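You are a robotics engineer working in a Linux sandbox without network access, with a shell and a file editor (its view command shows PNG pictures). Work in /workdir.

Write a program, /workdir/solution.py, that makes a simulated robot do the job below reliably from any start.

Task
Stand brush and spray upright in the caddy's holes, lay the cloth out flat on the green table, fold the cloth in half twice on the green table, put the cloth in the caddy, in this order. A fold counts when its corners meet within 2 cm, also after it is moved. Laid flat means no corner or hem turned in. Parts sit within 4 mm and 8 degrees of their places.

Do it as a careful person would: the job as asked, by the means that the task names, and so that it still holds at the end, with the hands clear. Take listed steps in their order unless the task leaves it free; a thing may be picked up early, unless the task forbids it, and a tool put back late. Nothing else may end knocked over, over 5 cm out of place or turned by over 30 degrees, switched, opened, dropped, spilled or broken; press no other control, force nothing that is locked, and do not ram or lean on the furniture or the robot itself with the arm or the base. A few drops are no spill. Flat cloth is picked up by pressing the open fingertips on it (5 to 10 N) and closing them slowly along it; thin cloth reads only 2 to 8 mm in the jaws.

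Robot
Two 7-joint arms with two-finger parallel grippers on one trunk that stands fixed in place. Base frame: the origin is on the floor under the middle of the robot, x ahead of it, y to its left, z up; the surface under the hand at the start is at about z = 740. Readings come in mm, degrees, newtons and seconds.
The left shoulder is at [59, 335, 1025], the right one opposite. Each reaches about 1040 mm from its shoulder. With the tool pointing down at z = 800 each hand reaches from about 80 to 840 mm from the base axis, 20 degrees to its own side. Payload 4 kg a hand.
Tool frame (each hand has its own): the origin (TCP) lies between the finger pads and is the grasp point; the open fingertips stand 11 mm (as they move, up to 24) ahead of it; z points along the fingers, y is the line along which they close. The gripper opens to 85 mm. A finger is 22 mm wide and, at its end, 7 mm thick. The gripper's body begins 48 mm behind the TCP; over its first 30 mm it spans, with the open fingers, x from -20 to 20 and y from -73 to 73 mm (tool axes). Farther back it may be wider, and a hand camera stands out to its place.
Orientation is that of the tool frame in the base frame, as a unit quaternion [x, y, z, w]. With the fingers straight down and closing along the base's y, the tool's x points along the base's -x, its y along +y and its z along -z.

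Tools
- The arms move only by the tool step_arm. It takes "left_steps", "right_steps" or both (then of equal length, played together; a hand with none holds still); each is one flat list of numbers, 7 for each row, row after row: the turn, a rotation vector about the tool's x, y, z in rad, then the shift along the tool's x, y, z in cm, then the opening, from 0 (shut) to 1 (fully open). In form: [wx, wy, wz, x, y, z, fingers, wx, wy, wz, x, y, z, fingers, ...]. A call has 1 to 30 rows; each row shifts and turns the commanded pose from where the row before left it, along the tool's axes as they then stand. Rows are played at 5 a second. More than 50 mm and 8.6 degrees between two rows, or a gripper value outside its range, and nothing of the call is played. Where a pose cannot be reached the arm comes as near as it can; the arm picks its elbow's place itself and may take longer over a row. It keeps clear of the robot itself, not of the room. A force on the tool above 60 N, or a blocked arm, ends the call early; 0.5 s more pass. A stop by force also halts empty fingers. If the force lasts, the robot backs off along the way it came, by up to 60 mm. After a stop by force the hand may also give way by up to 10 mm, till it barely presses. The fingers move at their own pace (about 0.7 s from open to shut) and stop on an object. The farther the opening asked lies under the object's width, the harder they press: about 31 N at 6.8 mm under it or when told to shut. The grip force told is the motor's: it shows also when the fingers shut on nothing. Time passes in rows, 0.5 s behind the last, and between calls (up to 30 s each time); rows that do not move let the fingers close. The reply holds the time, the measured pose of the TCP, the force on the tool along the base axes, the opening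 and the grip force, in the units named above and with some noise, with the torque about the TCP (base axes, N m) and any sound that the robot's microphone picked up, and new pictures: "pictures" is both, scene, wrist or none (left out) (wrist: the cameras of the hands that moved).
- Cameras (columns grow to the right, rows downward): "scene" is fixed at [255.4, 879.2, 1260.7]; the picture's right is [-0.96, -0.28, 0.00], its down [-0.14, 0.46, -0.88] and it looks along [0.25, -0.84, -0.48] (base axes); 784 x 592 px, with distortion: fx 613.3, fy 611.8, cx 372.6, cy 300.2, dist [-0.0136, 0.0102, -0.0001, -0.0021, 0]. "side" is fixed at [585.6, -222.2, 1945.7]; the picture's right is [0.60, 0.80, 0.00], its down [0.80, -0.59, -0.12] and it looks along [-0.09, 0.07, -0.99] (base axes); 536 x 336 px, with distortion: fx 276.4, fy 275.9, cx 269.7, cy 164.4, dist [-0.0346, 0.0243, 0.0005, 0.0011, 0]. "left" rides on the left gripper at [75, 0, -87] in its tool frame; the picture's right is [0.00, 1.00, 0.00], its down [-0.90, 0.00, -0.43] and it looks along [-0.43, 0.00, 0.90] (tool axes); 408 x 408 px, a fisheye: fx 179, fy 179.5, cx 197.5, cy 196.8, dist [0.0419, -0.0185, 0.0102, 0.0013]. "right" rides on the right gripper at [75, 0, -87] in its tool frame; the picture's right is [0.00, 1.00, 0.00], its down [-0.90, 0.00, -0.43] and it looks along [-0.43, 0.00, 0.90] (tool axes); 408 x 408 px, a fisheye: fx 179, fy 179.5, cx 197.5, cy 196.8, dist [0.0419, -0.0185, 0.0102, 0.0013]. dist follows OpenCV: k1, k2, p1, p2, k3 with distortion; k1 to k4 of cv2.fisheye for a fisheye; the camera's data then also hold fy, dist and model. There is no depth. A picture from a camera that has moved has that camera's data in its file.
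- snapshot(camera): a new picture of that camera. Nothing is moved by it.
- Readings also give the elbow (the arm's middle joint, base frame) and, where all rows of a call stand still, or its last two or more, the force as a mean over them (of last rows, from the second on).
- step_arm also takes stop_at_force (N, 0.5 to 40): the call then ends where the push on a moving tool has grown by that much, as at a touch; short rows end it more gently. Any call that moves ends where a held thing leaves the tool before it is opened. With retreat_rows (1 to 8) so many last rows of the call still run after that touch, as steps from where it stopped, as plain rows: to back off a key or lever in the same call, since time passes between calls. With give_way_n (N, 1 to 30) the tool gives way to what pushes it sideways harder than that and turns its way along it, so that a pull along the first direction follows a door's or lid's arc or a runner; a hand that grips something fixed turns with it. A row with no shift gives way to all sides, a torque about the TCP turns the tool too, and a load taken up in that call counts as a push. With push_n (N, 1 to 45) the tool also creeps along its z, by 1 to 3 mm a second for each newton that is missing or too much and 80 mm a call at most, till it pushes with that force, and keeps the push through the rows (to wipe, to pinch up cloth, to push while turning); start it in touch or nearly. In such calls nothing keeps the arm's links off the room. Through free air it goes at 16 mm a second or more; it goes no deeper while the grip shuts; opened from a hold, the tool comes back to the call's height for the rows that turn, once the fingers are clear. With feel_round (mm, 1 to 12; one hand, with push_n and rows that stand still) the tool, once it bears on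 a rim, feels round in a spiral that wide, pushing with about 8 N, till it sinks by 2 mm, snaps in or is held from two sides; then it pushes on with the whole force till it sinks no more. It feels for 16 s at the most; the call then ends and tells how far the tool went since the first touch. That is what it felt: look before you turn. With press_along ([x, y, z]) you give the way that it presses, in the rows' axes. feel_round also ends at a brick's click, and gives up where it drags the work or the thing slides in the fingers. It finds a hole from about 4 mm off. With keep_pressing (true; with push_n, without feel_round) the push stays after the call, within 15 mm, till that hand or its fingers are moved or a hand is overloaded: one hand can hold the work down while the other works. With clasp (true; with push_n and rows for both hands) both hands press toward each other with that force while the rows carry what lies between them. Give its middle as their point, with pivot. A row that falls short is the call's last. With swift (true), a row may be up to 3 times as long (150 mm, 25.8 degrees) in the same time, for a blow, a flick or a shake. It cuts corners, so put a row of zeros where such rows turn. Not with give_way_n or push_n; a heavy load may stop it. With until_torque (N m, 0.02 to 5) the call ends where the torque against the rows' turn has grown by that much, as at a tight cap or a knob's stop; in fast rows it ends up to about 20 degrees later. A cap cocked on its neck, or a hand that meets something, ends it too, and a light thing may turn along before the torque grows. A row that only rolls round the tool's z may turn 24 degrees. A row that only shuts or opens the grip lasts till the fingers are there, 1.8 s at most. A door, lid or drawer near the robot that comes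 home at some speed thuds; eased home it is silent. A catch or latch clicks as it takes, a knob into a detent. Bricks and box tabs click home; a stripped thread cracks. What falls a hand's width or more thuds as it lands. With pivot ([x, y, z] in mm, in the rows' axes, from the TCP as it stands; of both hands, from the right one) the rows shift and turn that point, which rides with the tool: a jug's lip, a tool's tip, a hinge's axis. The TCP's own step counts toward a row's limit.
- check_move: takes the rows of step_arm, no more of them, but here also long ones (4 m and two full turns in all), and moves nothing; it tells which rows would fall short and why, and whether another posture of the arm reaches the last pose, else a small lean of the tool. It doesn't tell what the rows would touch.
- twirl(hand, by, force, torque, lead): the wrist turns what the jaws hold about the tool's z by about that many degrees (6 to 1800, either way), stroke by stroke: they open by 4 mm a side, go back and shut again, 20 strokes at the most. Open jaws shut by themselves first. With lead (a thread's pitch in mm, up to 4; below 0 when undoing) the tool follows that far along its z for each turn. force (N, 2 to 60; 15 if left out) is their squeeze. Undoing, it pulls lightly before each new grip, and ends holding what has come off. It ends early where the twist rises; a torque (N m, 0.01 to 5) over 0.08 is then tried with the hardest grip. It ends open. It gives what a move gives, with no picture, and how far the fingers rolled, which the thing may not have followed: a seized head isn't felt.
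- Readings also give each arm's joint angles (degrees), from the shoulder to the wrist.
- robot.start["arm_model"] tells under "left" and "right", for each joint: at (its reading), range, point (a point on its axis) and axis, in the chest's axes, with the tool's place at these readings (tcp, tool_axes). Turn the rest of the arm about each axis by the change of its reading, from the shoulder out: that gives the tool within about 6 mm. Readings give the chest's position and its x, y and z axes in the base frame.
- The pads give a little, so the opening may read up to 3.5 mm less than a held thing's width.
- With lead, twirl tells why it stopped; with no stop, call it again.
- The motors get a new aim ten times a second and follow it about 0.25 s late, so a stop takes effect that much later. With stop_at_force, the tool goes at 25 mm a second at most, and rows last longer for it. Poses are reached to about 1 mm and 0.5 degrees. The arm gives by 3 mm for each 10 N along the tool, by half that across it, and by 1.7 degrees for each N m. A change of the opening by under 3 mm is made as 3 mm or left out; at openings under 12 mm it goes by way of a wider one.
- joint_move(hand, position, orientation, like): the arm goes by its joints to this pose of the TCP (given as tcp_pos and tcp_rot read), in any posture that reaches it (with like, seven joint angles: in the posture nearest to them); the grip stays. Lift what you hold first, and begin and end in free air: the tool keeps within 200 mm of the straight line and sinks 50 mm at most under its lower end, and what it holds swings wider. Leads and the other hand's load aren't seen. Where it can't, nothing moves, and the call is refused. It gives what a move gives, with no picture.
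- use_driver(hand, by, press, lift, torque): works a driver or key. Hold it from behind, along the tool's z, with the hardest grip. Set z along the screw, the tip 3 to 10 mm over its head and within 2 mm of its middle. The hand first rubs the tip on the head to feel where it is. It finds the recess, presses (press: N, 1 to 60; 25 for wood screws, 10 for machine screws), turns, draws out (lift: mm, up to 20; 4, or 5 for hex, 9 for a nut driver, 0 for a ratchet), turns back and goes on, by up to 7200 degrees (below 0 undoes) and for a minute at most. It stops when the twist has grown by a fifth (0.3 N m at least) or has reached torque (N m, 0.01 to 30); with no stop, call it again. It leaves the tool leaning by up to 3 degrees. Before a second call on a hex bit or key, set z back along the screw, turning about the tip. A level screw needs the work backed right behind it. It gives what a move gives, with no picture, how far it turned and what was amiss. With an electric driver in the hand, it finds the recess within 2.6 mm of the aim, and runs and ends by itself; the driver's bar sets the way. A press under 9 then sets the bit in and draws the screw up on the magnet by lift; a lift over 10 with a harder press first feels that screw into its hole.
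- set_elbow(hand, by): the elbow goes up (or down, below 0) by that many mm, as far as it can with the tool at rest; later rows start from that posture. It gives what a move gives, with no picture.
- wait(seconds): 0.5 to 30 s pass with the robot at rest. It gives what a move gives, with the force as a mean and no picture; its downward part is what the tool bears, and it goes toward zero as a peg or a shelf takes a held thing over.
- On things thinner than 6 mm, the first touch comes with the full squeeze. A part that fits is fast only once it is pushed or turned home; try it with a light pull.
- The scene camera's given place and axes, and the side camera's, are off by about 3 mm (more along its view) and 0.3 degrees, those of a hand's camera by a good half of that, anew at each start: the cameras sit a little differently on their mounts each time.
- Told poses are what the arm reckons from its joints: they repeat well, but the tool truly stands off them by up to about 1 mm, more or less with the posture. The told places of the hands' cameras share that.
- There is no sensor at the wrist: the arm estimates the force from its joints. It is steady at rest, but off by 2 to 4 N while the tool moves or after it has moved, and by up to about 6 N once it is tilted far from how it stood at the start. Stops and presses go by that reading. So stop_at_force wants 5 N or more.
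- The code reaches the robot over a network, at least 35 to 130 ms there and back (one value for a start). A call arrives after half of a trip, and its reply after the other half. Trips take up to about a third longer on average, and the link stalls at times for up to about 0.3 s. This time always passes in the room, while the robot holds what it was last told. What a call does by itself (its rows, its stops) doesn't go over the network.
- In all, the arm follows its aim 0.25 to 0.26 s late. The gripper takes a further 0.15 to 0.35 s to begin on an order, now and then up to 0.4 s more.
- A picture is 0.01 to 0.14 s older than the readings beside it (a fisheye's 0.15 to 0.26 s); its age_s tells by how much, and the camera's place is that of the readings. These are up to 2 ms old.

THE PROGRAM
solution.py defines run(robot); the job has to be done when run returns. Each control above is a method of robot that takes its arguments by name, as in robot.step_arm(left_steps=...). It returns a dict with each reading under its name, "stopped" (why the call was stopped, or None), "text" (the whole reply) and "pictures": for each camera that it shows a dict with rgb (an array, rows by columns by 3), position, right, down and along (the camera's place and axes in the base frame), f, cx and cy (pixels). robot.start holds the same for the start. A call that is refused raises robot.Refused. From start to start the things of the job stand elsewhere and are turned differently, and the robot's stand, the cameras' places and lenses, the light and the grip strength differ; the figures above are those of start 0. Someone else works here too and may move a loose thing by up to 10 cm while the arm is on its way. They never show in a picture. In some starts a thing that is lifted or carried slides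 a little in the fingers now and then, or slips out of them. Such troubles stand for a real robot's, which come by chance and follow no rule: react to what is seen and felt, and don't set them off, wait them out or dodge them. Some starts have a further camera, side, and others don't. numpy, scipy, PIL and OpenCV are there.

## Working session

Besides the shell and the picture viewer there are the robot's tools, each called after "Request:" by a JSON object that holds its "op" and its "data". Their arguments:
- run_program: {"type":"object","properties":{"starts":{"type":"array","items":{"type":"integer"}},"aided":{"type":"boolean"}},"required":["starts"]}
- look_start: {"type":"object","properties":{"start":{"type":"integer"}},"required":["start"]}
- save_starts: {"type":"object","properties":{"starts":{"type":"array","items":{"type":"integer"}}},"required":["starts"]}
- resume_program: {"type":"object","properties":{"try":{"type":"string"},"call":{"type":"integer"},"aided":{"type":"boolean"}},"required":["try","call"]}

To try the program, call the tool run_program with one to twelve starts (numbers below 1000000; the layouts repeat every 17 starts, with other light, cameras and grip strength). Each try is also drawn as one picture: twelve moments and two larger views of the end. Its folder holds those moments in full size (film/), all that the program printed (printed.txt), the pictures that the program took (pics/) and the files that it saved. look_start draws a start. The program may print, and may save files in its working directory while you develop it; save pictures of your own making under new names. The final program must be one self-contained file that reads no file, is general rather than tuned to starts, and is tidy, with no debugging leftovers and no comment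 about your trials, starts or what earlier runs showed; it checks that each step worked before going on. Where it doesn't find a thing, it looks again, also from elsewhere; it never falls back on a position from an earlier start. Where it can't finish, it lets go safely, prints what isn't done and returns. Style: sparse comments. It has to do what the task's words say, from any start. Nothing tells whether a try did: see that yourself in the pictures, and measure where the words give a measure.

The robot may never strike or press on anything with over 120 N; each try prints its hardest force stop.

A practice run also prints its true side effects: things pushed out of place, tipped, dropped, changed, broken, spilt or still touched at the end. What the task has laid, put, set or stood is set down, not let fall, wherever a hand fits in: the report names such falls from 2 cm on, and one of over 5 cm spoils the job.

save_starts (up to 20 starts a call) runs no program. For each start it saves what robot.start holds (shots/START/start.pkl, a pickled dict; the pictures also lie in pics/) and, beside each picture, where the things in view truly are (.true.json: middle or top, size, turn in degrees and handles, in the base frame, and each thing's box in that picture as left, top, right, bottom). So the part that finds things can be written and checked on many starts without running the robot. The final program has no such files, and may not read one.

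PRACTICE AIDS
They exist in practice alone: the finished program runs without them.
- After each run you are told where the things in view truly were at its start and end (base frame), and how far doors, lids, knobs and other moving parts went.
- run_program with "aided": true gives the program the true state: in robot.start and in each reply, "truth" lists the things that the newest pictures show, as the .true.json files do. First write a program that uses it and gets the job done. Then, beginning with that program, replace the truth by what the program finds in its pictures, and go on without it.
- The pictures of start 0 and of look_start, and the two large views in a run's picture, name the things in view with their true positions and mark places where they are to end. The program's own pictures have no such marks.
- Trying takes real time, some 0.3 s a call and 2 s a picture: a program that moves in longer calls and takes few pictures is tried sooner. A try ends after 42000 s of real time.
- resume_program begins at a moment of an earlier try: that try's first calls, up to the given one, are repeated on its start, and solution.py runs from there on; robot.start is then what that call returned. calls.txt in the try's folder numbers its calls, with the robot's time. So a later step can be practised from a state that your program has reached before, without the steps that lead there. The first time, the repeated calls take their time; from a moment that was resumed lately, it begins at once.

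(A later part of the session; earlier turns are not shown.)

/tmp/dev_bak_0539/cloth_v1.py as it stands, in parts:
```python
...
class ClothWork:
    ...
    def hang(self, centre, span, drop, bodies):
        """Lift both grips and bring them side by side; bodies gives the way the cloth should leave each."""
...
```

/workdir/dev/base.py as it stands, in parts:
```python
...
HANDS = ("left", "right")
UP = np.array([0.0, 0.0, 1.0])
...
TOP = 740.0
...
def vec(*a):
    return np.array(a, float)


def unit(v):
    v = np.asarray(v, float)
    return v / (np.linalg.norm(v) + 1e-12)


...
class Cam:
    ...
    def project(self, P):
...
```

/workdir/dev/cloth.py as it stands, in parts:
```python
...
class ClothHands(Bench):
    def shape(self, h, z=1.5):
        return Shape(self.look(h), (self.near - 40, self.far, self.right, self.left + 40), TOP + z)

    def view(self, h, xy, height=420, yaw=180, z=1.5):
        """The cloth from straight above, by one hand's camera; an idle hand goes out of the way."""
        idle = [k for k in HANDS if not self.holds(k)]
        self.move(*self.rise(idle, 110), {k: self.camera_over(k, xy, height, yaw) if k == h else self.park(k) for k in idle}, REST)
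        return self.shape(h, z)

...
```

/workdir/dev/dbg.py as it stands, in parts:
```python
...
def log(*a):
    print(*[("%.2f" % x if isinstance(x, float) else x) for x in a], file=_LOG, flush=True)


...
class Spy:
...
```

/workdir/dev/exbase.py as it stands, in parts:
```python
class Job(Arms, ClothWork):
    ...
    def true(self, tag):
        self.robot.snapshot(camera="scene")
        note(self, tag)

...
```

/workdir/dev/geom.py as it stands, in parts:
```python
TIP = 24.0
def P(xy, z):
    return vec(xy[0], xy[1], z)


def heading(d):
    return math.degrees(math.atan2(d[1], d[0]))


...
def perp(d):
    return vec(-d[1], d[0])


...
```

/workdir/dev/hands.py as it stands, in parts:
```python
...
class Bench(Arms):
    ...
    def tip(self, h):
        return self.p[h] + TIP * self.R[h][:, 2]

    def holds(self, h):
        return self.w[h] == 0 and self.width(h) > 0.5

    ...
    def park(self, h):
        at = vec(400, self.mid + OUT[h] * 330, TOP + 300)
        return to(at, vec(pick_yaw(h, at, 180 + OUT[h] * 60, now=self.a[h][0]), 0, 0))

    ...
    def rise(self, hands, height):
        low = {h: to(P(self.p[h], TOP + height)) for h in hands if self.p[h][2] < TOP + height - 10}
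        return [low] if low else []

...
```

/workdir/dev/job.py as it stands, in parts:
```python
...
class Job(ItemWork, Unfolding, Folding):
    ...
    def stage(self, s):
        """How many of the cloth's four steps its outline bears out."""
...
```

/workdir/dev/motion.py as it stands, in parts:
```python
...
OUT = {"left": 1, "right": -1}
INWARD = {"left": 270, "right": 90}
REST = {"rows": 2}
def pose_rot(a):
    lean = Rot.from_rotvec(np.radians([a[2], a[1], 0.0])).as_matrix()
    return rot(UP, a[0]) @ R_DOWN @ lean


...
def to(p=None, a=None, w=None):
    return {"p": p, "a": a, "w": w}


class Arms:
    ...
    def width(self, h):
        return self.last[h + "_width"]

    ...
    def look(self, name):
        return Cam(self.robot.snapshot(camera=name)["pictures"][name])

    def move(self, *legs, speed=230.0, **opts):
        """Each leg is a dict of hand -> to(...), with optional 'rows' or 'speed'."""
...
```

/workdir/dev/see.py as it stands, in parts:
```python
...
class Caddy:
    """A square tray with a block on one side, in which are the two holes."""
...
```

```bash
cd /workdir/dev; cat cloth.py
```

```text
# ---------------------------------------------------------------- handling the cloth

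class ClothHands(Bench):
    def shape(self, h, z=1.5):
        return Shape(self.look(h), (self.near - 40, self.far, self.right, self.left + 40), TOP + z)

    def view(self, h, xy, height=420, yaw=180, z=1.5):
        """The cloth from straight above, by one hand's camera; an idle hand goes out of the way."""
        idle = [k for k in HANDS if not self.holds(k)]
        self.move(*self.rise(idle, 110), {k: self.camera_over(k, xy, height, yaw) if k == h else self.park(k) for k in idle}, REST)
        return self.shape(h, z)

    def survey(self, at, z):
        for h in HANDS:
            self.untangle(h)
        for elsewhere in (vec(480, self.mid + 200), self.caddy.centre, vec(660, self.mid)):
            for _ in range(2):
                s = self.view("left" if at[1] > -100 else "right", at, z=z)
                if not s.area or (s.whole and norm(s.centre - at) < 170):
                    break
                at = s.centre
            if s.area:
                return s
            at = elsewhere
        raise Trouble("the cloth is not to be seen")

    def grip_at(self, h, xy, yaw, pitch=0, then=None):
        """Place and angles for a pinch, with both fingertips level; None where the hand does not get to it."""
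        holes = [self.caddy.hole(side) for side in (1, -1)]
        if not self.on_table(xy, 15) or min(norm(xy - p) for p in holes) < 85:
            return None
        yaw = pick_yaw(h, xy, yaw, then=then, now=INWARD[h], shun=holes)
        ways = (vec(yaw, p, 0) for p in sorted(range(-15, 16, 5), key=lambda p: abs(p - pitch)))
        return next(((xy, a) for a in ways if in_reach(h, P(xy, TOP), a)), None)

    def pinch(self, grips, width, pile=0, seen=None):
        """Press the open fingertips on the cloth and close them along it, unless it has left where it was seen."""
        def at(height, w=None):
            ahead = TIP - 13 * (width / 85) ** 2.6
            return {h: to(P(xy, TOP + height + abs(a[1]) / 5) - ahead * pose_rot(a)[:, 2], a, w) for h, (xy, a) in grips.items()}
        idle = [h for h in HANDS if not self.holds(h)]
        self.move(*self.rise(idle, 90), {**{h: self.park(h) for h in idle}, **at(110, width)}, *([REST] if seen else []))
        if seen and self.shape(next(iter(grips))).beyond(seen) > 700:
            log("   moved!")  #D
            return False
        self.move(at(pile + 25), {**at(pile + 4.5), "speed": 100})
        self.move(*[{h: to(w=w) for h in grips} for w in (width, *np.linspace(width, 10, round(width / 10) + 1))], push_n=7)
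        self.move({h: to(self.p[h] + UP * 3.5) for h in grips}, {h: to(w=0) for h in grips})
        if any(self.last[h + "_grasp_force"] < 8 for h in grips):
            self.move({h: to(self.p[h] + UP * 2) for h in grips}, {"rows": 4})
        log("   pinched", *[self.width(h) for h in grips])  #D
        return all(self.holds(h) for h in grips)

    def let_go(self, hands, width=30):
        self.move({h: to(w=width) for h in hands}, {"rows": 2}, {h: to(self.p[h] + UP * 70) for h in hands}, speed=150)

    def put_down(self):
        """Lower whatever the hands hold to the table and let it go."""
        shut = [h for h in HANDS if self.w[h] == 0]
        high = [h for h in shut if self.holds(h) and self.tip(h)[2] > TOP + 35]
        if high:
            self.move({h: tip_to(h, vec(480, self.mid + OUT[h] * 90, TOP + 20), self.a[h][0]) for h in high})
        if shut:
            self.let_go(shut)

    def abreast(self, centre, line, span, height, yaws, lean=0):
        """Leg that holds both hands' fingertips level, the left ones toward line, with the wrists leaning apart."""
        d = toward(line)
        return {h: tip_to(h, P(centre + OUT[h] * d * span / 2, TOP + height), yaws[h], lean=-OUT[h] * d * lean) for h in HANDS}

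    def draw_down(self, start, end, hang, pose, speed):
        """Lay hanging cloth by drawing it along the table faster than it is lowered."""
        path = ((0.2, hang - 14), (0.53, 0.56 * hang - 4), (0.86, 0.13 * hang + 6), (1, 6))
        self.move(*[pose(start + (end - start) * t, height) for t, height in path], speed=speed)


class Unfolding(ClothHands):
    tried = ()

    def reach_in(self, h, point, aim, back, w=None):
        """Pose of a nearly level hand, camera below, that stands back from a point."""
        yaw = INWARD[h] + OUT[h] * aim
        a = leaned(yaw, toward(yaw) * 76)
        return to(point - back * pose_rot(a)[:, 2], a, w)

    def sight_tip(self, h, top, height):
        """Find the lowest corner of the hanging cloth from two sides."""
        views = []
        for _ in range(4):
            self.move({h: self.reach_in(h, P(top, height + 50), (-25, 15)[len(views)], 125, 85)}, REST)
            cam = self.look(h)
            tips = hanging_tips(cam, top)
            was, height = height, np.clip(tips[0][2] if tips else height + 90, TOP + 100, top[2] - 170)
            if tips and height < was + 45:
                views.append((cam.p, tips))
            if len(views) == 2:
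                return lowest_tip(views, top), height
        return None, height

    def catch_corner(self, h):
        """Let the cloth hang from hand h and take its lowest corner with the other hand."""
        f, here = other(h), self.tip(h)
        top, height = vec(520, self.mid + (25 if h == "left" else -15), TOP + 520), TOP + 170
        legs = [{h: tip_to(h, top, INWARD[h]), f: self.reach_in(f, P(top, height + 50), -25, 125, 85)}, {"rows": 3}]
        if here[2] < TOP + 300:
            over = here if here[1] < self.mid - 170 else (here + top) / 2
            legs.insert(0, {h: tip_to(h, P(over, TOP + 350), (self.a[h][0] + INWARD[h]) / 2),
                            f: to(vec(480, self.mid + OUT[f] * 270, TOP + 270), (INWARD[f], 0, 0), 85)})
        self.move(*legs)
        for back in (8, -4, -4):
            if not self.holds(h):
                break
            tip, height = self.sight_tip(f, top, height)
            note(self, "hang")  #D
            log("   tip", tip)  #D
            if tip is not None:
                grip = tip + unit(top - tip) * 27
                self.move({f: self.reach_in(f, grip, 5, 80)}, {f: self.reach_in(f, grip, 5, back), "speed": 120}, {f: to(w=0)})
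                if self.holds(f):
                    return self.holds(h)
                self.move({f: to(w=85)}, {"rows": 1}, {f: self.reach_in(f, grip, 5, 125)})
        return False

    def stretch(self, centre, most, height, yaws):
        self.move(self.abreast(centre, 90, most, height, yaws), stop_at_force=5, speed=25)
        return norm(self.tip("left") - self.tip("right"))

    def lay_doubled(self, h):
        """From a point in hand h and the corner below it, lay the cloth down doubled, so that a side corner shows."""
        f = other(h)
        span, middle = norm(self.tip(h) - self.p[f]), (self.tip(h) + self.tip(f)) / 2
        start, end = vec(720, self.mid + 10), vec(max(345, self.near + 60), self.mid + 10)
        legs = []
        for t in (1 / 3, 2 / 3):
            c, d = middle + (P(start, TOP + 290) - middle) * t, rot((1, 0, 0), -OUT[h] * 90 * t) @ UP * (span - 35) / 2
            legs.append({h: tip_to(h, c + d, INWARD[h]), f: tip_to(f, c - d, INWARD[f], lean=toward(INWARD[f]) * 76 * (1 - t))})
        self.move(*legs, self.abreast(start, 90, span - 25, 290, INWARD))
        if all(map(self.holds, HANDS)):
            taut = self.stretch(start, span + 15, 290, INWARD) - 4
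            log("   tent span %.0f got %.0f" % (span, taut))  #D
            self.draw_down(start, end, 270, lambda xy, height: self.abreast(xy, 90, taut, height, INWARD), 200)
        return self.holds(f) and self.tip(f)[2] < TOP + 20

    def lay_flat(self, way, span=None):
        """Lift the two held corners with the hem taut between them, and lay the cloth out behind them."""
        start, end = (vec(x, self.mid) for x in ((285, 690) if way > 0 else (750, 360)))
        left, right = self.tip("left")[:2], self.tip("right")[:2]
        centre, swing, now = (left + right) / 2, wrap(90 - heading(left - right)), norm(left - right)
        legs = []
        for t, height in ((0.05, 80), (0.35, 220), (0.7, 295), (1, 305)):
            yaws = {h: self.a[h][0] + swing * t for h in HANDS}
            legs.append(self.abreast(centre + (start - centre) * t, 90 - swing * (1 - t),
                                     now + ((span or SIDE - 75) - now) * min(1, 2 * t), height, yaws))
        self.move(*legs, {"rows": 3})
        if all(map(self.holds, HANDS)):
            span = span or self.stretch(start, SIDE - 35, 305, yaws) - 5
            log("   hem span %.0f" % span)  #D
            self.draw_down(start, end, 282, lambda xy, height: self.abreast(xy, 90, span, height, yaws), 200)

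    def corner_grip(self, s, h, tip, inward, then=None):
        depth = next((d for d in range(28, 58, 2) if s.footing(tip + inward * d, heading(inward), 40) > 0.7), 58)
        return self.grip_at(h, tip + inward * depth, heading(inward), then=then)

    def side_corner(self, s, h):
        """Tip and inward direction of the corner that lies one hem from the corner in hand h."""
        here = self.tip(h)[:2]
        corners = [q for q in s.corners if q.worth > 0.3 and SIDE - 70 < norm(here - q.tip) < SIDE + 5
                   and max(side @ unit(here - q.tip) for side in q.sides) > 0.9 and q.tip[0] > s.c[:, 0].max() - 25]
        if corners:
            best = max(corners, key=lambda q: q.worth)
            return best.tip, best.inward
        tip = s.c[s.c[:, 0] > s.c[:, 0].max() - 3].mean(0)
        return (tip, vec(-1, 0)) if 190 < norm(here - tip) < SIDE + 10 and tip[0] > here[0] + 100 else None

    def unfold(self, h):
        """With some of the cloth in hand h, work toward two neighbouring corners and lay it out by them."""
        for _ in range(3):
            f = other(h)
            if not self.catch_corner(h):
                return
            if norm(self.tip(h) - self.p[f]) < 290:
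                self.move({h: to(w=40)}, {"rows": 2}, {h: self.park(h)})
            elif self.lay_doubled(h):
                self.let_go([h])
                s = self.view(h, vec(self.tip(f)[0] + 150, self.mid + OUT[h] * 20), 330, 180 + OUT[h] * 45)
                corner = s.area and self.side_corner(s, f)
                grip = corner and self.corner_grip(s, h, *corner, then=(vec(285, self.mid + OUT[h] * 135), OUT[h] * 50))
                note(self, "tent", s, [grip] if grip else [])  #D
                if grip:
                    return self.pinch({h: grip}, 40) and self.lay_flat(1)
            else:
                return
            h = f

    def hem_grips(self, s):
        """Grips just inside two sound corners with a whole hem between them, the way to lay and the span."""
        found = []
        for p, q in ((p, q) for p in s.corners for q in s.corners if min(p.worth, q.worth) > 0.4):
            d, length = unit(q.tip - p.tip), norm(q.tip - p.tip)
            if not SIDE - 30 < length < SIDE + 15 or p.sides[0] @ d < 0.95 or q.sides[1] @ d > -0.95:
                continue
            way = 1 if d[1] > 0 else -1
            line, grips = heading(d * way), {}
            for h, c, along, across in (("right" if way > 0 else "left", p, *p.sides), ("left" if way > 0 else "right", q, *q.sides[::-1])):
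                later = vec(285 if way > 0 else 500, self.mid + OUT[h] * 140)
                grips[h] = self.grip_at(h, c.tip + along * 16 + across * 29, line, then=(later, 90 - line))
            if all(grips.values()):
                found.append((p.worth * q.worth + 0.3 * abs(d[1]), grips, way, np.clip(length, SIDE - 8, SIDE + 2) - 33))
        return max(found, key=lambda x: x[0])[1:] if found else None

    def any_grip(self, s):
        """A hand and its grip on the most promising corner of the outline."""
        found = []
        spots = [(q.tip, q.inward, q.worth + 0.1 * q.seen + norm(q.tip - s.centre) / 500) for q in s.corners]
        for tip, inward, worth in spots + [(s.centre + (28, 0), vec(-1, 0), -0.5)]:
            for h in HANDS:
                grip = self.corner_grip(s, h, tip, inward)
                if grip and self.caddy.room(grip[0]) > 45:
                    again = sum(norm(grip[0] - xy) < 25 for xy in self.tried)
                    found.append((worth - norm(grip[0] - SHOULDER[h]) / 3000 - 0.5 * again, h, grip))
        if not found:
            raise Trouble("the cloth is out of reach")
        return max(found, key=lambda x: x[0])[1:]

    def open_out(self, s):
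        hem = self.hem_grips(s) if self.relaid < 3 else None
        self.relaid = self.relaid + 1 if hem else 0
        if hem:
            note(self, "relay", s, hem[0].values())  #D
            if self.pinch(hem[0], 40):
                self.lay_flat(*hem[1:])
        else:
            h, grip = self.any_grip(s)
            self.tried += (grip[0],)
            note(self, "first", s, [grip])  #D
            if self.pinch({h: grip}, 40):
                self.unfold(h)


class Folding(ClothHands):
    def ridge_fold(self, s, ends, width, lean, end, pile, bias):
        """Pinch the cloth at both ends of its middle line, lift it till it hangs doubled and lay it down so."""
        line = heading(ends[0] - ends[1])
        d = toward(line)
        way = perp(d) if abs(line) < 45 else -perp(d)
        grips = {h: self.grip_at(h, s.rim(p - way * bias, -OUT[h] * d) - OUT[h] * d * 15, line, -lean) for h, p in zip(HANDS, ends)}
        note(self, "fold", s, [g for g in grips.values() if g])  #D
        if not all(grips.values()):
            return self.open_out(s)
        if not self.pinch(grips, width, pile, s):
            return
        centre, span = sum(xy for xy, _ in grips.values()) / 2, norm(self.tip("left") - self.tip("right"))
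        square, hang = 90 * round(line / 90), (SIDE - width) / 2 + 7
        yaws = {h: self.a[h][0] + square - line for h in HANDS}
        start = end - 205 * toward(90 - square)
        self.move(self.abreast(centre, line, span, hang + 25, {h: self.a[h][0] for h in HANDS}, lean),
                  self.abreast(start, square, span, hang + 22, yaws, lean), {"rows": 3}, speed=130)
        self.robot.snapshot(camera="scene"); note(self, "hung")  #D
        if all(map(self.holds, HANDS)):
            self.draw_down(start, end, hang, lambda xy, height: self.abreast(xy, square, span, height + pile / 2, yaws, lean), 130)

    def halve(self, s):
        ends = max(s.middle_lines(), key=lambda ends: ends[0][0] - ends[1][0])
        self.ridge_fold(s, ends, (60, 46)[K % 2], 0, vec(520, self.mid + 85), 0, 2)

    def quarter(self, s):
        ends = max(s.middle_lines(), key=lambda ends: ends[0][1] - ends[1][1])
        self.ridge_fold(s, ends, 64, 10, vec(560, self.mid), 2, (2, 6)[K // 2 % 2])

    def stow(self, s, h="right"):
        """Pinch all layers beside the last fold and draw the packet over the tray's wall into the caddy."""
        fold, edge = max(s.middle_lines(), key=lambda ends: ends[0][0] - ends[1][0])
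        d = unit(fold - edge)
        width, inside = ((60, 37), (70, 42), (56, 20))[K % 3]
        self.find_caddy([Sight(self.look("right"))])
        grip = self.grip_at(h, s.rim(fold, -d) - d * inside, heading(d) + 90)
        note(self, "stow", s, [grip])  #D
        if not grip or not self.pinch({h: grip}, width, 5, s):
            return
        hang, yaw = SIDE / 2 - inside - width / 2 + 12, pick_yaw(h, self.caddy.centre, self.caddy.yaw + 90, 360)

        def at(ahead, height):
            return {h: tip_to(h, P(self.caddy.at(ahead, 0), TOP + height), yaw)}
        self.move({h: to(self.p[h] + UP * (hang + 50) - P(d, 0) * 40)}, at(-135, hang + 50), REST, speed=130)
        self.robot.snapshot(camera="scene"); self.look(h); note(self, "hung")  #D
        if self.holds(h):
            self.move(at(-135, hang + 12), at(-95, hang + 6), at(15, 32), at(72 - inside, 14), speed=110)
            self.let_go([h], 35)
```

```bash
cd /workdir/dev; cat job.py dbg.py hands.py hang.py
```

```text
# ---------------------------------------------------------------- the job

class Job(ItemWork, Unfolding, Folding):
    STEPS = ("stand the brush in the caddy", "stand the spray in the caddy", "lay the cloth out flat",
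             "fold the cloth in half", "fold the cloth a second time", "put the cloth in the caddy")
    done = relaid = 0

    def stage(self, s):
        """How many of the cloth's four steps its outline bears out."""
        corners, stray = s.quad()
        sides = np.sort(np.linalg.norm(corners - np.roll(corners, 1, 0), axis=1))
        skew = abs(norm(corners[0] - corners[2]) - norm(corners[1] - corners[3]))
        tc = np.array(self.robot.cloth["own_corners"]) if self.robot.cloth else np.zeros((4, 3))  #D
        gaps = np.sort([norm(tc[i] - tc[j]) for i in range(4) for j in range(i)]).round()  #D
        log("   stage? area %.3f stray %.1f skew %.1f whole %s" % (s.area / SIDE ** 2, stray, skew, s.whole), sides, "gaps", gaps, "open", self.robot.cloth and self.robot.cloth["lies_open"])  #D
        if not s.whole:
            return 0
        if sides[0] > SIDE - 13 and s.area > 0.93 * SIDE ** 2 and stray < 10 and skew < 22:
            return 1
        if sides[0] > 135 and sides[1] < 175 and SIDE - 20 < sides[2] and sides[3] < SIDE + 20 and stray < 15:
            return 2
        if sides[0] > 125 and sides[3] < 185 and stray < 20:
            return 4 if all(self.caddy.room(p) < 0 for p in corners) else 3
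        return 0

    def stand_items(self):
        self.raise_elbows()
        self.find_fixtures()
        self.places = {item: self.locate(item) for item in (BRUSH, SPRAY)}
        sights = self.sights
        for item in self.places:
            self.sights = sights
            self.stand_in_hole(item)
            self.done += 1

    def do_cloth(self):
        stage, at = 0, vec(480, self.mid + 120)
        for _ in range(30):
            s = self.survey(at, (1.5, 3, 6, 10)[stage])
            seen = self.stage(s)
            stage = seen if seen <= stage + 1 else 0
            self.done = 2 + stage
            if stage == 4 or self.robot.t > 300 or self.stowed:  #D
                note(self, "end%d" % stage, s)  #D
                return  #D
            if stage == 4:
                return
            self.stowed = stage == 3  #D
            (self.open_out, self.halve, self.quarter, self.stow)[stage](s)
            self.put_down()
            at = self.caddy.centre if stage == 3 else vec(520, self.mid)
        raise Trouble("the cloth would not take its shape")


def run(robot):
    robot = Spy(robot)  #D
    job = Job(robot)
    job.stowed = False  #D
    try:
        job.stand_items()
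        job.do_cloth()
    except Trouble as e:
        log("TROUBLE", e)
    log("end real", _time.time() - _T0, "t", robot.t, "done", job.done)  #D


import time as _time, pickle as _pickle, os as _os
_LOG = open("log.txt", "a")
_N = [0]
SHOW = []
_T0 = _time.time()
try:
    K = int(_os.getcwd().split("start")[-1].split("_")[0])
except ValueError:
    K = 0
np.set_printoptions(precision=1, suppress=True, linewidth=200)


def log(*a):
    print(*[("%.2f" % x if isinstance(x, float) else x) for x in a], file=_LOG, flush=True)


def T(rb, name):
    return rb.things.get(name) or {"top": [0, 0, 0], "centre": [0, 0, 0], "tilt": None}


def true_item(rb, item):
    t = T(rb, "dusting brush" if item.name == "brush" else "screen spray")
    return t["centre"], t["tilt"]


class Spy:
    def __init__(self, robot):
        self._r, self.start, self.Refused = robot, robot.start, robot.Refused
        self.n, self.t, self.things = 0, 0, {}
        self.learn(robot.start)

    def learn(self, r):
        for t in (r.get("truth") or []):
            if "centre" in t or t["name"] != "caddy":
                self.things[t["name"]] = t
        self.cloth = self.things.get("cloth")

    def __getattr__(self, name):
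        f = getattr(self._r, name)

        def call(**k):
            r = f(**k)
            self.n += 1
            self.t = r.get("time", self.t)
            if name == "snapshot":
                self.learn(r)
            elif name != "check_move":
                extra = [l for l in r["text"].split("\n") if not l.startswith(("left_", "right_", "chest", "time")) and "joints allow" not in l]
                hs = [h for h in HANDS if h + "_steps" in k or k.get("hand") == h]
                log(f"  #{self.n} t={self.t}", {a: b for a, b in k.items() if not a.endswith("steps")} or "",
                    *[f"| {h[0]} {r[h+'_tcp_pos']} F{r[h+'_force']} w{r[h+'_width']} g{r[h+'_grasp_force']} j{[round(j) for j in r[h+'_joint angles']]}" for h in hs], *[e[:220] for e in extra])
            return r
        return call


def note(job, tag, s=None, marks=()):
    rb = job.robot
    t = rb.cloth
    _N[0] += 1
    log(f"== {_N[0]:02d} {tag} call={rb.n} t={rb.t} real={_time.time()-_T0:.0f}", "" if not t else f"true {[[round(x) for x in c] for c in t['own_corners']]} top {t['top_z']} open {t['lies_open']}")
    if SHOW:
        ims = []
        for f, m, tips in SHOW:
            im = np.ascontiguousarray(f.astype(np.uint8)[..., ::-1])
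            cv2.drawContours(im, cv2.findContours(m.astype(np.uint8), cv2.RETR_EXTERNAL, cv2.CHAIN_APPROX_NONE)[0], -1, (0, 255, 255), 1)
            for c in tips:
                cv2.circle(im, (int(c[0]), int(c[1])), 5, (0, 0, 255), 1)
            ims.append(im)
        cv2.imwrite(f"{_N[0]:02d}_{tag}.png", np.hstack(ims))
        SHOW.clear()
    if s is not None:
        im = np.ascontiguousarray(s.image.astype(np.uint8)[..., ::-1])
        px = lambda p: tuple(int(round(x)) for x in (np.array(p[:2]) - s.origin)[::-1])
        if s.area:
            for q in s.corners:
                cv2.circle(im, px(q.tip), 4, (0, 0, 255) if q.worth > 0.5 else (0, 200, 255) if q.worth > 0.15 else (128, 128, 128), 1)
            log("     area %.3f whole %s" % (s.area / 9e4, s.whole), *[f"[{q.tip} a{q.angle:.0f} r{q.runs} b{q.blunt:.1f} w{q.worth:.2f}]" for q in s.corners if q.worth > 0.1])
        for c in (t["own_corners"] if t else []):
            cv2.drawMarker(im, px(c), (255, 255, 255), cv2.MARKER_CROSS, 7)
        for g, y in marks:
            d = toward(y[0])
            for sg in (1, -1):
                cv2.line(im, px(g + perp(d) * sg * 17 - d * 11), px(g + perp(d) * sg * 17 + d * 11), (255, 0, 255), 3)
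        cv2.imwrite(f"{_N[0]:02d}_{tag}.png", im[::-1, ::-1])


# ---------------------------------------------------------------- what all steps share

class Trouble(Exception):
    pass


class Bench(Arms):
    """The robot at its table."""
    caddy = None

    def tip(self, h):
        return self.p[h] + TIP * self.R[h][:, 2]

    def holds(self, h):
        return self.w[h] == 0 and self.width(h) > 0.5

    def on_table(self, xy, margin=0):
        return self.near + margin < xy[0] < self.far - margin and self.right + margin < xy[1] < self.left - margin

    def park(self, h):
        at = vec(400, self.mid + OUT[h] * 330, TOP + 300)
        return to(at, vec(pick_yaw(h, at, 180 + OUT[h] * 60, now=self.a[h][0]), 0, 0))

    def camera_over(self, h, xy, height, yaw):
        return tip_to(h, P(xy + toward(yaw) * 75, TOP + height - 87 - TIP), yaw, 85)

    def rise(self, hands, height):
        low = {h: to(P(self.p[h], TOP + height)) for h in hands if self.p[h][2] < TOP + height - 10}
        return [low] if low else []

    def raise_elbows(self):
        for h in HANDS:
            if abs(self.last[h + "_joint angles"][2]) > 15:
                self.read(self.robot.set_elbow(hand=h, by=200))

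    def untangle(self, h):
        """Bring an empty arm whose wrist has flipped or whose elbow has sunk back to its plain posture."""
        joints = self.last[h + "_joint angles"]
        if joints[5] < 0 or abs(joints[2]) > 50:
            self.move(*self.rise([h], 110), {h: self.park(h)})
            try:
                reply = self.robot.joint_move(hand=h, position=self.p[h].tolist(), like=[5 * OUT[h], 10, 0, 100, 0, 70, -90],
                                              orientation=Rot.from_matrix(pose_rot((INWARD[h], 0, 0))).as_quat().tolist())
            except self.robot.Refused:
                return
            self.a[h] = vec(INWARD[h], 0, 0)
            self.read(reply)

    def look_around(self, turn=0):
        """Pictures of the whole table, from other places at each turn."""
        x, y = ((530, 0), (620, 60), (440, -50))[turn % 3]
        self.move(*self.rise(HANDS, 220), {"left": self.camera_over("left", vec(x - 30, y + 200), 470, 270),
                                           "right": self.camera_over("right", vec(x, y - 320), 470, 90)}, REST)
        self.sights = [Sight(self.look(name)) for name in ("right", "left", "scene")]

    def find_caddy(self, sights):
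        """Finds the caddy anew; gives the picture that shows it."""
        for sight in sights:
            caddy = self.caddy and self.caddy.refit(sight)
            if not caddy or share_seen([sight], caddy.solids()) < 0.8:
                caddy = Caddy.find(sight, (self.near, self.far, self.right, self.left))
            if caddy:
                self.caddy, self.mid = caddy, max(0, caddy.centre[1] + Caddy.HALF + 215)
                return sight

    def find_fixtures(self):
        for turn in range(3):
            self.look_around(turn)
            edges = find_table(self.sights[:2])
            if edges:
                self.near, self.far, self.right, self.left = edges
                sight = self.find_caddy(self.sights[:2])
                if sight:
                    break
        else:
            raise Trouble("the table or the caddy is not to be seen")
        bores = {side: find_hole(sight.cam, self.caddy.hole(side), np.arange(11, 20, 0.5))[1] for side in (1, -1)}
        narrow = min(bores, key=bores.get)
        self.side = {BRUSH: narrow, SPRAY: -narrow}
        log("table", edges, "caddy", self.caddy.centre, self.caddy.yaw, bores, "true", T(self.robot, "green table")["top"], T(self.robot, "caddy")["centre"])  #D


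def hanging_tips(cam, top):
    """The lowest tips of the cloth that hangs from top, on the upright plane through top that faces the camera."""
    side = perp(unit((top - cam.p)[:2]))
    S, Z = np.meshgrid(np.arange(-140.0, 140), np.arange(top[2] - 40, TOP - 40, -1))
    pts = np.concatenate([top[:2] + S[..., None] * side, Z[..., None]], -1)
    uv = cam.project(pts).astype(np.float32)
    f = cv2.GaussianBlur(cv2.remap(cam.rgb, uv[..., 0], uv[..., 1], cv2.INTER_LINEAR).astype(np.float32), (0, 0), 1.2)
    r, g, b = np.moveaxis(f, -1, 0)
    blue = (blueness(f) > 0.055) & (g - r > 0.4 * (b - r)) & (b > 45)
    labels, n = ndimage.label(cv2.morphologyEx(blue.astype(np.uint8), cv2.MORPH_OPEN, disc(1)))
    sizes = np.bincount(labels.ravel())[1:]
    if not n or sizes.max() < 500:
        return []
    mask = labels == 1 + np.argmax(sizes)
    pale = ((b - r) / (r + g + b + 30) > 0.06) & (b > g) & (b > 70)
    mask = ndimage.binary_dilation(mask, np.array([[0, 0, 0], [0, 1, 0], [1, 1, 1]]), 45, pale)
    depth = np.where(mask.any(0), len(mask) - 1 - np.argmax(mask[::-1], 0), -1)
    tips = {}
    for c in np.argsort(-depth, kind="stable"):
        near = np.arange(max(0, c - 20), min(len(depth), c + 21))
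        if depth[c] >= max(depth[near].max(), depth.max() - 45) and all(abs(c - k) > 20 for k in tips):
            tips[c] = pts[depth[c], int(near[depth[near] >= depth[c] - 3].mean())]
    SHOW.append((f, mask, [(c, depth[c]) for c in tips]))  #D
    return list(tips.values())


def lowest_tip(views, top):
    """The lowest tip that two views, each a camera's place and the tips it sees, agree on."""
    (p, ps), (q, qs) = views
    found = []
    for u in (tip - p for tip in ps):
        for v in (tip - q for tip in qs):
            s, t = np.linalg.lstsq(np.array([u[:2], -v[:2]]).T, (q - p)[:2], rcond=None)[0]
            tip, higher = sorted((p + s * u, q + t * v), key=lambda x: x[2])
            if higher[2] - tip[2] < 45 and norm((tip - top)[:2]) < 130 and tip[2] > TOP + 60:
                found.append((higher[2] + 0.5 * (higher[2] - tip[2]) + 0.1 * norm((tip - top)[:2]), tip))
    return min(found, key=lambda x: x[0], default=[0, None])[1]
```

```bash
cd /workdir/dev; cat see.py
```

```text
# ---------------------------------------------------------------- seeing the solid things

def ramp(x, lo, hi):
    return np.clip((x - lo) / (hi - lo), 0, 1)


def climb(worth, x, steps, rounds):
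    """Coordinate search with steps that halve."""
    x, best = np.array(x, float), worth(x)
    for k in range(rounds):
        for _ in range(6):
            start = best
            for move in np.r_[np.diag(steps), -np.diag(steps)] / 2 ** k:
                value = worth(x + move)
                if value > best:
                    x, best = x + move, value
            if best == start:
                break
    return x, best


class Sight:
    """A picture sorted into colours, which are told against the table's green."""

    def __init__(self, cam, gripping=False):
        self.cam = cam
        f = cv2.GaussianBlur(cam.rgb.astype(np.float32), (0, 0), 0.7)
        s = f.sum(-1) + 30
        r, b = (f[..., 1] - f[..., 0]) / s, (f[..., 1] - f[..., 2]) / s
        table = f[(r > 0.033) & (r < 0.12) & (b > 0.033) & (b < 0.12) & (s > 150)]
        f *= vec(132, 160, 133) / np.median(table, 0) if len(table) > 500 else 1
        s = f.sum(-1) + 30
        r, b = (f[..., 1] - f[..., 0]) / s, (f[..., 1] - f[..., 2]) / s
        self.green = ramp(r, 0.02, 0.045) * ramp(b, 0, 0.025) * ramp(f[..., 0], 40, 85)
        self.white = ramp(r, 0.045, 0.025) * ramp(np.abs(r) + np.abs(b), 0.1, 0.06) * ramp(f[..., 0], 90, 130)
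        teal = ramp(r, 0.08, 0.18) * ramp(r * s, 25, 45) * ramp(b, -0.05, -0.02) * ramp(b, 0.11, 0.08)
        black = ramp(f[..., 1], 105, 55) * ramp(r * s, 45, 30) * ramp(b * s, -15, -5)
        brown = ramp(r, 0, -0.04) * ramp(r, -0.2, -0.15) * ramp(b, 0.01, 0.03) * ramp(s, 420, 360)
        self.gain = {"white": self.white - self.green, "teal": teal - self.green - 0.3 * self.white,
                     "black": black - self.green - self.white, "brown": brown - self.green - self.white}
        if cam.fish and not gripping:
            u, v = ((np.arange(n) - c) / cam.f[0] for n, c in zip((cam.w, cam.h), cam.c))
            fingers = ((v[:, None] > 0.09) & (np.abs(u) > 0.29)) | (v[:, None] > 0.5)
            for gain in self.gain.values():
                gain[fingers & (gain > 0)] = 0

    def plan(self, layer, box, z, res):
        uv = self.cam.project(plan_grid(box, z, res)).astype(np.float32)
        return cv2.remap(layer, uv[..., 0], uv[..., 1], cv2.INTER_LINEAR)

    def spots(self, colour, z):
        """Where the patches of a colour would lie at a height, the largest first."""
        _, _, stats, centres = cv2.connectedComponentsWithStats((self.gain[colour] > 0.5).astype(np.uint8))
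        order = [k for k in np.argsort(-stats[:, 4]) if k and stats[k, 4] > 8]
        return self.cam.on_plane(centres[order], z)[:, :2]

    def match(self, solids, fine=4):
        """The number of pixels that bear out these convex solids, and the number that they cover."""
        solids = sorted(solids, key=lambda s: -norm(s[0].mean(0) - self.cam.p))
        shapes = [self.cam.project(pts) for pts, _ in solids]
        lo = np.clip(np.concatenate(shapes).min(0), 0, (self.cam.w, self.cam.h)).astype(int)
        hi = np.clip(np.concatenate(shapes).max(0) + 2, 0, (self.cam.w, self.cam.h)).astype(int)
        if (hi <= lo).any():
            return 0.0, 0.0
        drawn = np.zeros((hi - lo)[::-1] * fine, np.uint8)
        for k, uv in enumerate(shapes, 1):
            corners = np.round(((uv - lo + 0.5) * fine - 0.5) * 16).astype(np.int32)
            cv2.fillConvexPoly(drawn, cv2.convexHull(corners), k, shift=4)
        good = whole = 0.0
        for k, (_, colour) in enumerate(solids, 1):
            if colour:
                cover = cv2.resize((drawn == k).astype(np.uint8) * 255, tuple(map(int, hi - lo)), interpolation=cv2.INTER_AREA) / 255
                good += float((cover * self.gain[colour][lo[1]:hi[1], lo[0]:hi[0]]).sum())
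                whole += float(cover.sum())
        return good, whole


def borne_out(sights, solids):
    return sum(s.match(solids)[0] for s in sights)


def share_seen(sights, solids):
    return max(good / (whole + 1.0) for good, whole in (s.match(solids) for s in sights))


def find_table(sights):
    """Near, far, right and left edge of the green top."""
    box, res = (100, 1150, -750, 750), 4
    green = np.max([s.plan(s.green, box, TOP, res) for s in sights], 0) > 0.6
    green = cv2.morphologyEx(green.astype(np.uint8), cv2.MORPH_OPEN, disc(2))
    n, labels, stats, _ = cv2.connectedComponentsWithStats(green)
    if n < 2 or stats[1:, 4].max() * res ** 2 < 2 * SIDE ** 2:
        return None
    green = labels == 1 + np.argmax(stats[1:, 4])
    xs, ys = (np.flatnonzero(n > 0.3 * n.max()) * res for n in (green.sum(1), green.sum(0)))
    return box[0] + int(xs[0]), box[0] + int(xs[-1]), box[2] + int(ys[0]), box[2] + int(ys[-1])


class Caddy:
    """A square tray with a block on one side, in which are the two holes."""
    HALF, WALL, FLOOR, BLOCK, REACH, APART = 107.5, 22.0, 4.0, 34.0, 132.5, 40.0

    def __init__(self, x, y, yaw):
        self.centre, self.yaw = vec(x, y), yaw

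    def at(self, ahead, left):
        d = toward(self.yaw)
        return self.centre + d * ahead + perp(d) * left

    def hole(self, side):
        return self.at(self.REACH, side * self.APART)

    def room(self, xy):
        """How far a place lies outside the tray; below 0 within it."""
        d = toward(self.yaw)
        return max(abs((xy - self.centre) @ d), abs((xy - self.centre) @ perp(d))) - self.HALF

    def solids(self):
        boxes = ((-self.HALF, self.HALF, self.HALF, self.WALL), (self.HALF, self.HALF + 50, 75, self.BLOCK))
        return [(np.array([P(self.at(a, b), TOP + z) for a in np.linspace(a0, a1, 4) for b in np.linspace(-w, w, 4) for z in (0, top)]),
                 "white") for a0, a1, w, top in boxes]

    def refit(self, sight):
        x, _ = climb(lambda x: sight.match(Caddy(*x).solids(), 2)[0], (*self.centre, self.yaw), (6, 6, 3), 4)
        return Caddy(*x)

    @staticmethod
    def find(sight, box):
        white = cv2.morphologyEx((sight.plan(sight.white, box, TOP + 20, 3) > 0.5).astype(np.uint8), cv2.MORPH_OPEN, disc(6))
        guesses = []
        for c in cv2.findContours(white, cv2.RETR_EXTERNAL, cv2.CHAIN_APPROX_SIMPLE)[0]:
            if cv2.contourArea(c) * 9 > 15000:
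                xy, _, yaw = cv2.minAreaRect((c[:, 0, ::-1] * 3 + vec(box[0], box[2])).astype(np.float32))
                guesses += [Caddy(*(xy - 25 * toward(a)), wrap(a)).refit(sight) for a in yaw + 90 * np.arange(4)]
        best = max(guesses, key=lambda c: share_seen([sight], c.solids()), default=None)
        return best if best and share_seen([sight], best.solids()) > 0.7 else None


def find_hole(cam, near, radii):
    """Middle, radius and clearness of the round dark hole near a place on the caddy's block."""
    res, span = 0.5, max(radii) + 11
    box = (near[0] - span, near[0] + span, near[1] - span, near[1] + span)
    light = cv2.GaussianBlur(np.log(plan_view(cam, box, TOP + Caddy.BLOCK, res).sum(-1) + 30), (0, 0), 1.0)
    best = None
    for radius in radii:
        n = int(radius / res) + 5
        out = np.hypot(*np.mgrid[-n:n + 1, -n:n + 1]) * res - radius
        inner, outer = np.exp(-(out + 1) ** 2), np.exp(-(out - 1) ** 2)
        edge = cv2.matchTemplate(light, (outer / outer.sum() - inner / inner.sum()).astype(np.float32), cv2.TM_CCORR)
        edge = cv2.resize(edge, None, fx=5, fy=5, interpolation=cv2.INTER_CUBIC)
        k = np.array(np.unravel_index(edge.argmax(), edge.shape))
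        if best is None or edge.max() > best[2]:
            best = (near - span + ((k - 2) / 5 + n) * res, radius, float(edge.max()))
    return best


class Item:
    """A round thing, as sections (from, radius, to, radius, colour) along its axis."""

    def __init__(self, name, bore, grip, heel, mark, sections):
        self.name, self.bore, self.grip, self.heel, self.mark, self.sections = name, bore, grip, heel, mark, sections
        self.radius, self.length = sections[0][1], sections[-1][2]

    def solids(self, foot, axis=UP, sunk=0):
        u = unit(np.cross(axis, vec(0.3, 0.5, 0.4)))
        turn = np.linspace(0, 2 * math.pi, 20, endpoint=False)[:, None]
        ring = np.cos(turn) * u + np.sin(turn) * np.cross(axis, u)
        return [(np.r_[foot + axis * max(a, sunk) + ring * ra, foot + axis * b + ring * rb], colour)
                for a, ra, b, rb, colour in self.sections]

    def pose(self, x):
        """Foot and axis: (x, y) stands for upright, (x, y, heading) for lying with its middle there."""
        if len(x) == 2:
            return P(x, TOP), UP
        axis = P(toward(x[2]), 0)
        return P(x, TOP + self.radius) - axis * self.length / 2, axis

    def refit(self, sights, x):
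        return climb(lambda x: borne_out(sights, self.solids(*self.pose(x))), x, (4, 4, 10)[:len(x)], 5)

    def foot_seen(self, cam, guess):
        """Where the foot is, from the edge of the lower end against a lighter ground."""
        red = cv2.GaussianBlur(cam.rgb[..., 0].astype(np.float32), (0, 0), 0.6)
        spread = math.acos(self.radius / norm((cam.p - guess)[:2]))
        turn = math.radians(heading(cam.p - guess)) + spread * np.r_[np.linspace(-1, 1, 25), [-1, 1] * 5]
        out = np.stack([np.cos(turn), np.sin(turn), 0 * turn], -1)
        rim = out * self.radius + np.r_[np.full(25, self.heel), np.linspace(5, 28, 10)][:, None] * UP

        def edge(xy):
            uv = cam.project(P(xy, guess[2]) + np.array([rim + out, rim - out]))
            outside, inside = ndimage.map_coordinates(red, [uv[..., 1], uv[..., 0]], order=1)
            return (outside - inside).mean()
        start = max((guess[:2] + (x, y) for x in range(-9, 10) for y in range(-9, 10)), key=edge)
        return P(climb(edge, start, (0.5, 0.5), 3)[0], guess[2])

    def slip_seen(self, sight, foot, hinge):
        """How far a held thing has slid down, and tilted about the fingers' line, from where its foot should be."""
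        def share(x):
            axis = rot(hinge, x[1]) @ UP
            return share_seen([sight], self.solids(foot + UP * self.grip - axis * (self.grip + x[0]), axis))
        return climb(share, (0, 0), (6, 4), 4)

    def find(self, sights, within):
        colour, height = self.mark
        upright = [xy for s in sights for xy in [p for p in s.spots(colour, TOP + height) if within(p)][:3]]
        lying = [(*(xy - toward(a) * (height - self.length / 2)), a) for s in sights
                 for xy in [p for p in s.spots(colour, TOP + self.radius) if within(p)][:3] for a in range(0, 360, 20)]
        fits = [self.refit(sights, max(guesses, key=lambda x: borne_out(sights, self.solids(*self.pose(x)))))
                for guesses in (upright, lying) if guesses]
        x = max((fit for fit in fits if within(fit[0][:2])), key=lambda fit: fit[1], default=[None])[0]
        return x if x is not None and share_seen(sights, self.solids(*self.pose(x))) > 0.45 else None


BRUSH = Item("brush", bore=13.0, grip=80.0, heel=0.0, mark=("brown", 103),
             sections=[(0, 12, 70, 12, "black"), (70, 12, 82, 12, None), (82, 11, 105, 16, "brown"), (105, 16, 115, 9, "brown")])
SPRAY = Item("spray", bore=17.0, grip=67.0, heel=4.0, mark=("teal", 42),
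             sections=[(0, 17, 76, 17, "teal"), (76, 17, 83, 11, "teal"), (83, 11, 112, 11, "white")])
```

```bash
cd /workdir; ls runs | tail -20; tail -15 runs/016_start24/calls.txt | cut -c1-200; sed -n 94,98p runs/016_start24/calls.txt | cut -c1-200; cat dev/mock7.py | head -70; python3 - <<'E'
import json,glob
f=sorted(glob.glob('/workdir/shots/0/*.true.json')+glob.glob('/workdir/shots/0/pics/*.true.json'))
d=json.load(open(f[0]))
for t in (d if isinstance(d,list) else d.get('things',d)):
    if t['name']=='cloth': print(t)
E
which gcc g++ cc clang; python3 -c "import numba" 
```

```text
014_start2
014_start3
014_start4
014_start5
014_start6
014_start7
014_start9
015_start9
016_start24
016_start25
016_start26
016_start27
016_start28
016_start29
016_start30
016_start31
016_start32
016_start33
016_start34
016_start35
130 286.9 s step_arm
131 290.5 s step_arm
132 294.3 s step_arm
133 296.4 s step_arm
134 296.4 s snapshot
135 298.5 s step_arm
136 299.8 s step_arm
137 302.4 s step_arm
138 303.7 s step_arm
139 307.1 s step_arm
140 308.3 s step_arm
141 311.9 s step_arm
142 314.1 s step_arm
143 317.0 s step_arm
144 317.1 s snapshot
94 196.9 s step_arm
95 200.4 s step_arm
96 200.4 s snapshot
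97 204.1 s step_arm
98 204.2 s snapshot
import sys,os
os.makedirs('/tmp/mk_start0',exist_ok=True); os.chdir('/tmp/mk_start0')
if os.path.exists('log.txt'): os.remove('log.txt')
exec(open('/workdir/solution.py').read())
sys.path.insert(0,'/workdir/dev'); import mock, json, glob
k=int(sys.argv[1]); variant=sys.argv[2]; K=int(sys.argv[3]) if len(sys.argv)>3 else 0
TT={t['name']:t for f in glob.glob(f'/workdir/shots/{k}/pics/*.true.json') for t in json.load(open(f))['things']}
tb=TT['green table']['top']
BLUE=(55,120,200)
def sq(c,a,b,turn=0):
    d=toward(turn); return [P(vec(*c)+d*i*a/2+perp(d)*j*b/2,741.5) for i,j in ((1,1),(-1,1),(-1,-1),(1,-1))]
class Script:
    n=0
    def held(s,m,h): return 2.5
    def polys(s,m,cam):
        hi=[h for h in HANDS if m.w[h]==0 and m.p[h][2]>1200]
        if hi:
            t=m.p[hi[0]]+24*m.R[hi[0]][:,2]; return [([t,t+vec(60,0,-250),t+vec(0,0,-400),t+vec(-60,0,-250)],BLUE)]
        if any(m.w[h]==0 for h in HANDS) and s.n==1:
            x=max(345,job.near+60); return [([vec(x,job.mid+200,741),vec(x+210,job.mid+10,741),vec(x,job.mid-180,741)],BLUE)]
        mid=job.mid
        seq=[None,sq((430,200 if variant!='r' else -60),150,120,20),
             {'a':sq((560,mid),310,290,8),'r':[vec(710,mid+150,741),vec(420,mid+130,741),vec(440,mid-120,741),vec(705,mid-160,741)],'s':sq((520,mid),310,290,80)}[variant],
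             sq((490 if variant=='a' else 570,mid),310,310,2),sq((520,mid+8),310,155),sq((483,mid),155,155),sq(job.caddy.centre,155,155)]
        return [(seq[s.n],BLUE)]
sc=Script(); rb=Spy(mock.Mock(k,Cam,sc)); rb.cloth=None; rb.learn=lambda r:None
rb._r.joint_move=lambda **kw: (log('JOINT MOVE'),rb._r.reply())[1]
job=Job(rb); job.stowed=False
job.near,job.far,job.right,job.left=tb[0]-345,tb[0]+345,tb[1]-440,tb[1]+440
job.caddy=Caddy(tb[0]-190,tb[1]-290,0); job.mid=max(0,job.caddy.centre[1]+107.5+215)
job.find_caddy=lambda s:True
job.move({"left": job.camera_over("left", vec(500, 200), 470, 270),"right": job.camera_over("right", vec(530, -320), 470, 90)})
sv=job.survey
def survey(at,z):
    sc.n+=1; return sv(at,z)
job.survey=survey
job.do_cloth()
print('table',tb,'t',rb.t)
for l in open('log.txt'):
    if 'MOCK' in l: print('   ',l.split('|')[0][:14],l[l.index('MOCK'):].strip())
    elif l.startswith('==') or 'JOINT' in l or 'moved' in l: print(l.split()[2] if l.startswith('==') else l.strip(),end=' ')
print()
{'name': 'cloth', 'centre': [433.0, 192.0, 757.0], 'corners': [[383.0, 301.0, 750.0], [383.0, 120.0, 763.0], [493.0, 80.0, 741.0], [436.0, 285.0, 768.0]], 'top_z': 796.0, 'own_corners': [[493.0, 80.0, 741.0], [447.0, 157.0, 741.0], [358.0, 249.0, 741.0], [337.0, 211.0, 741.0]], 'lies_open': 0.23, 'box': [143, 71, 260, 147]}which: no gcc in (/usr/local/sbin:/usr/local/bin:/usr/sbin:/usr/bin:/sbin:/bin)
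which: no g++ in (/usr/local/sbin:/usr/local/bin:/usr/sbin:/usr/bin:/sbin:/bin)
which: no cc in (/usr/local/sbin:/usr/local/bin:/usr/sbin:/usr/bin:/sbin:/bin)
which: no clang in (/usr/local/sbin:/usr/local/bin:/usr/sbin:/usr/bin:/sbin:/bin)
Traceback (most recent call last):
  File "<string>", line 1, in <module>
    import numba
ModuleNotFoundError: No module named 'numba'
```

```bash
cd /workdir/dev; cat > xb.py <<'E'


class X(Job):
    def setup(self, tb):
        self.near, self.far, self.right, self.left = tb[0] - 345, tb[0] + 345, tb[1] - 440, tb[1] + 440
        self.caddy = Caddy(tb[0] - 190, tb[1] - 290, 0)
        self.mid = max(0, self.caddy.centre[1] + 107.5 + 215)
        self.tiles = []

    def tc(self):
        return np.array(self.robot.cloth["own_corners"], float)

    def by_place(self):
        """near-right, far-right, far-left, near-left"""
        c = self.tc()
        m = c.mean(0)
        return c[np.argsort([heading(p - m) for p in c])]

    def close_up(self, tag, hands=HANDS, scene=None):
        for h in hands:
            cam = self.look(h)
            u, v = cam.project(self.tip(h)).astype(int)
            im = cv2.resize(cv2.getRectSubPix(cam.rgb, (150, 120), (float(u), float(v - 15))), None, fx=1.6, fy=1.6, interpolation=cv2.INTER_CUBIC)
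            cv2.putText(im, tag + " " + h[0], (2, 12), 0, 0.45, (255, 255, 0), 1)
            self.tiles.append(im)
        if scene is not None:
            cam = self.look("scene")
            u, v = cam.project(scene)
            im = cv2.resize(cv2.getRectSubPix(cam.rgb, (300, 240), (float(u), float(v))), (240, 192), interpolation=cv2.INTER_AREA)
            cv2.putText(im, tag, (2, 12), 0, 0.45, (255, 255, 0), 1)
            self.tiles.append(im)
        c = self.tc()
        log("--", tag, "t", self.robot.t, "open", self.robot.cloth["lies_open"], "top", self.robot.cloth["top_z"], c.astype(int).tolist(),
            *[f"{h[0]}: w{self.width(h)} rel{min((p - self.tip(h) for p in c), key=norm)}" for h in hands])
        self.save()

    def plan(self, tag, xy, z=1.5, h="left"):
        s = self.view(h, vec(*xy), z=z)
        c = self.tc()
        im = s.image.astype(np.uint8).copy()
        for p in c:
            cv2.drawMarker(im, tuple(int(x) for x in (p[:2] - s.origin)[::-1]), (255, 0, 0), cv2.MARKER_CROSS, 5)
        im = cv2.getRectSubPix(im, (480, 384), tuple(float(x) for x in (s.centre - s.origin)[::-1]))[::-1, ::-1].copy()
        cv2.putText(im, tag, (2, 12), 0, 0.45, (255, 255, 0), 1)
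        self.plans = getattr(self, "plans", []) + [im]
        log("-- PLAN", tag, "t", self.robot.t, "open", self.robot.cloth["lies_open"], "top", self.robot.cloth["top_z"], c.astype(int).tolist())
        self.stage(s)
        self.save()
        return s

    def save(self):
        for name, tiles, n in (("close", self.tiles, 6), ("plans", getattr(self, "plans", []), 3)):
            if tiles:
                t = tiles + [np.zeros_like(tiles[0])] * (-len(tiles) % min(n, len(tiles)))
                cv2.imwrite(name + ".png", np.vstack([np.hstack(t[k:k + n]) for k in range(0, len(t), n)])[..., ::-1])

    def pinch2(self, grips, push=7, last=8, lift=3.5, approach=70, pile=0):
        """grips: hand -> (xy, angles, width)"""
        def at(height):
            return {h: to(P(xy, TOP + height) - (TIP - 13 * (w / 85) ** 2.6) * pose_rot(a)[:, 2], a, w) for h, (xy, a, w) in grips.items()}
        idle = [h for h in HANDS if not self.holds(h)]
        self.move(*self.rise(idle, approach - 10), {**{h: self.park(h) for h in idle}, **at(approach)}, at(20 + pile), {**at(4 + pile), "speed": 100})
        n = round(max(g[2] for g in grips.values()) / 8) + 1
        self.move(*[{h: to(w=g[2] + (last - g[2]) * t) for h, g in grips.items()} for t in (0, 0, *np.linspace(0, 1, n))], push_n=push)

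    def shut(self, hands, lift=3.5):
        self.move({h: to(self.p[h] + UP * lift) for h in hands}, {h: to(w=0) for h in hands})
E
cat > x1.py <<'E'


def run(robot):
    robot = Spy(robot)
    j = X(robot)
    j.setup((585, -40))
    j.look("left")
    rounds = [("near", {"left": (15, 36), "right": (12, 46)}), ("far", {"left": (20, 32), "right": (8, 30)}),
              ("near", {"left": (16, 28), "right": (18, 50)}), ("far", {"left": (10, 38), "right": (4, 30)})]
    for k, (hem, opts) in enumerate(rounds):
        nr, fr, fl, nl = j.by_place()[:, :2]
        ends = {"left": nl, "right": nr} if hem == "near" else {"left": fl, "right": fr}
        d = unit(ends["left"] - ends["right"])
        inward = -perp(d) if hem == "near" else perp(d)
        grips = {h: (ends[h] - OUT[h] * d * 14 + inward * opts[h][0], vec(INWARD[h] + heading(d) - 90, 0, 0), opts[h][1]) for h in HANDS}
        log("ROUND", hem, opts)
        j.pinch2(grips, last=10)
        j.close_up(f"{k} closed")
        j.shut(HANDS)
        j.move({h: to(j.p[h] + UP * 25 + P(inward, 0) * 8) for h in HANDS}, REST, speed=100)
        j.close_up(f"{k} up")
        j.move({h: to(j.p[h] - UP * 23 - P(inward, 0) * 10) for h in HANDS}, speed=100)
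        j.move({h: to(w=40) for h in HANDS}, {"rows": 2}, {h: to(j.p[h] + UP * 25) for h in HANDS}, REST, speed=100)
        j.close_up(f"{k} free")
    j.plan("end", (570, 0))
E
cat > ../mx.sh <<'E'
#!/bin/sh
cd /workdir; ./mk.sh base.py motion.py geom.py shape.py see.py hang.py dbg.py hands.py items.py cloth.py job.py xb.py "$@"
E
chmod +x ../mx.sh; ../mx.sh x1.py
```

```text
ok
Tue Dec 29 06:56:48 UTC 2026
```

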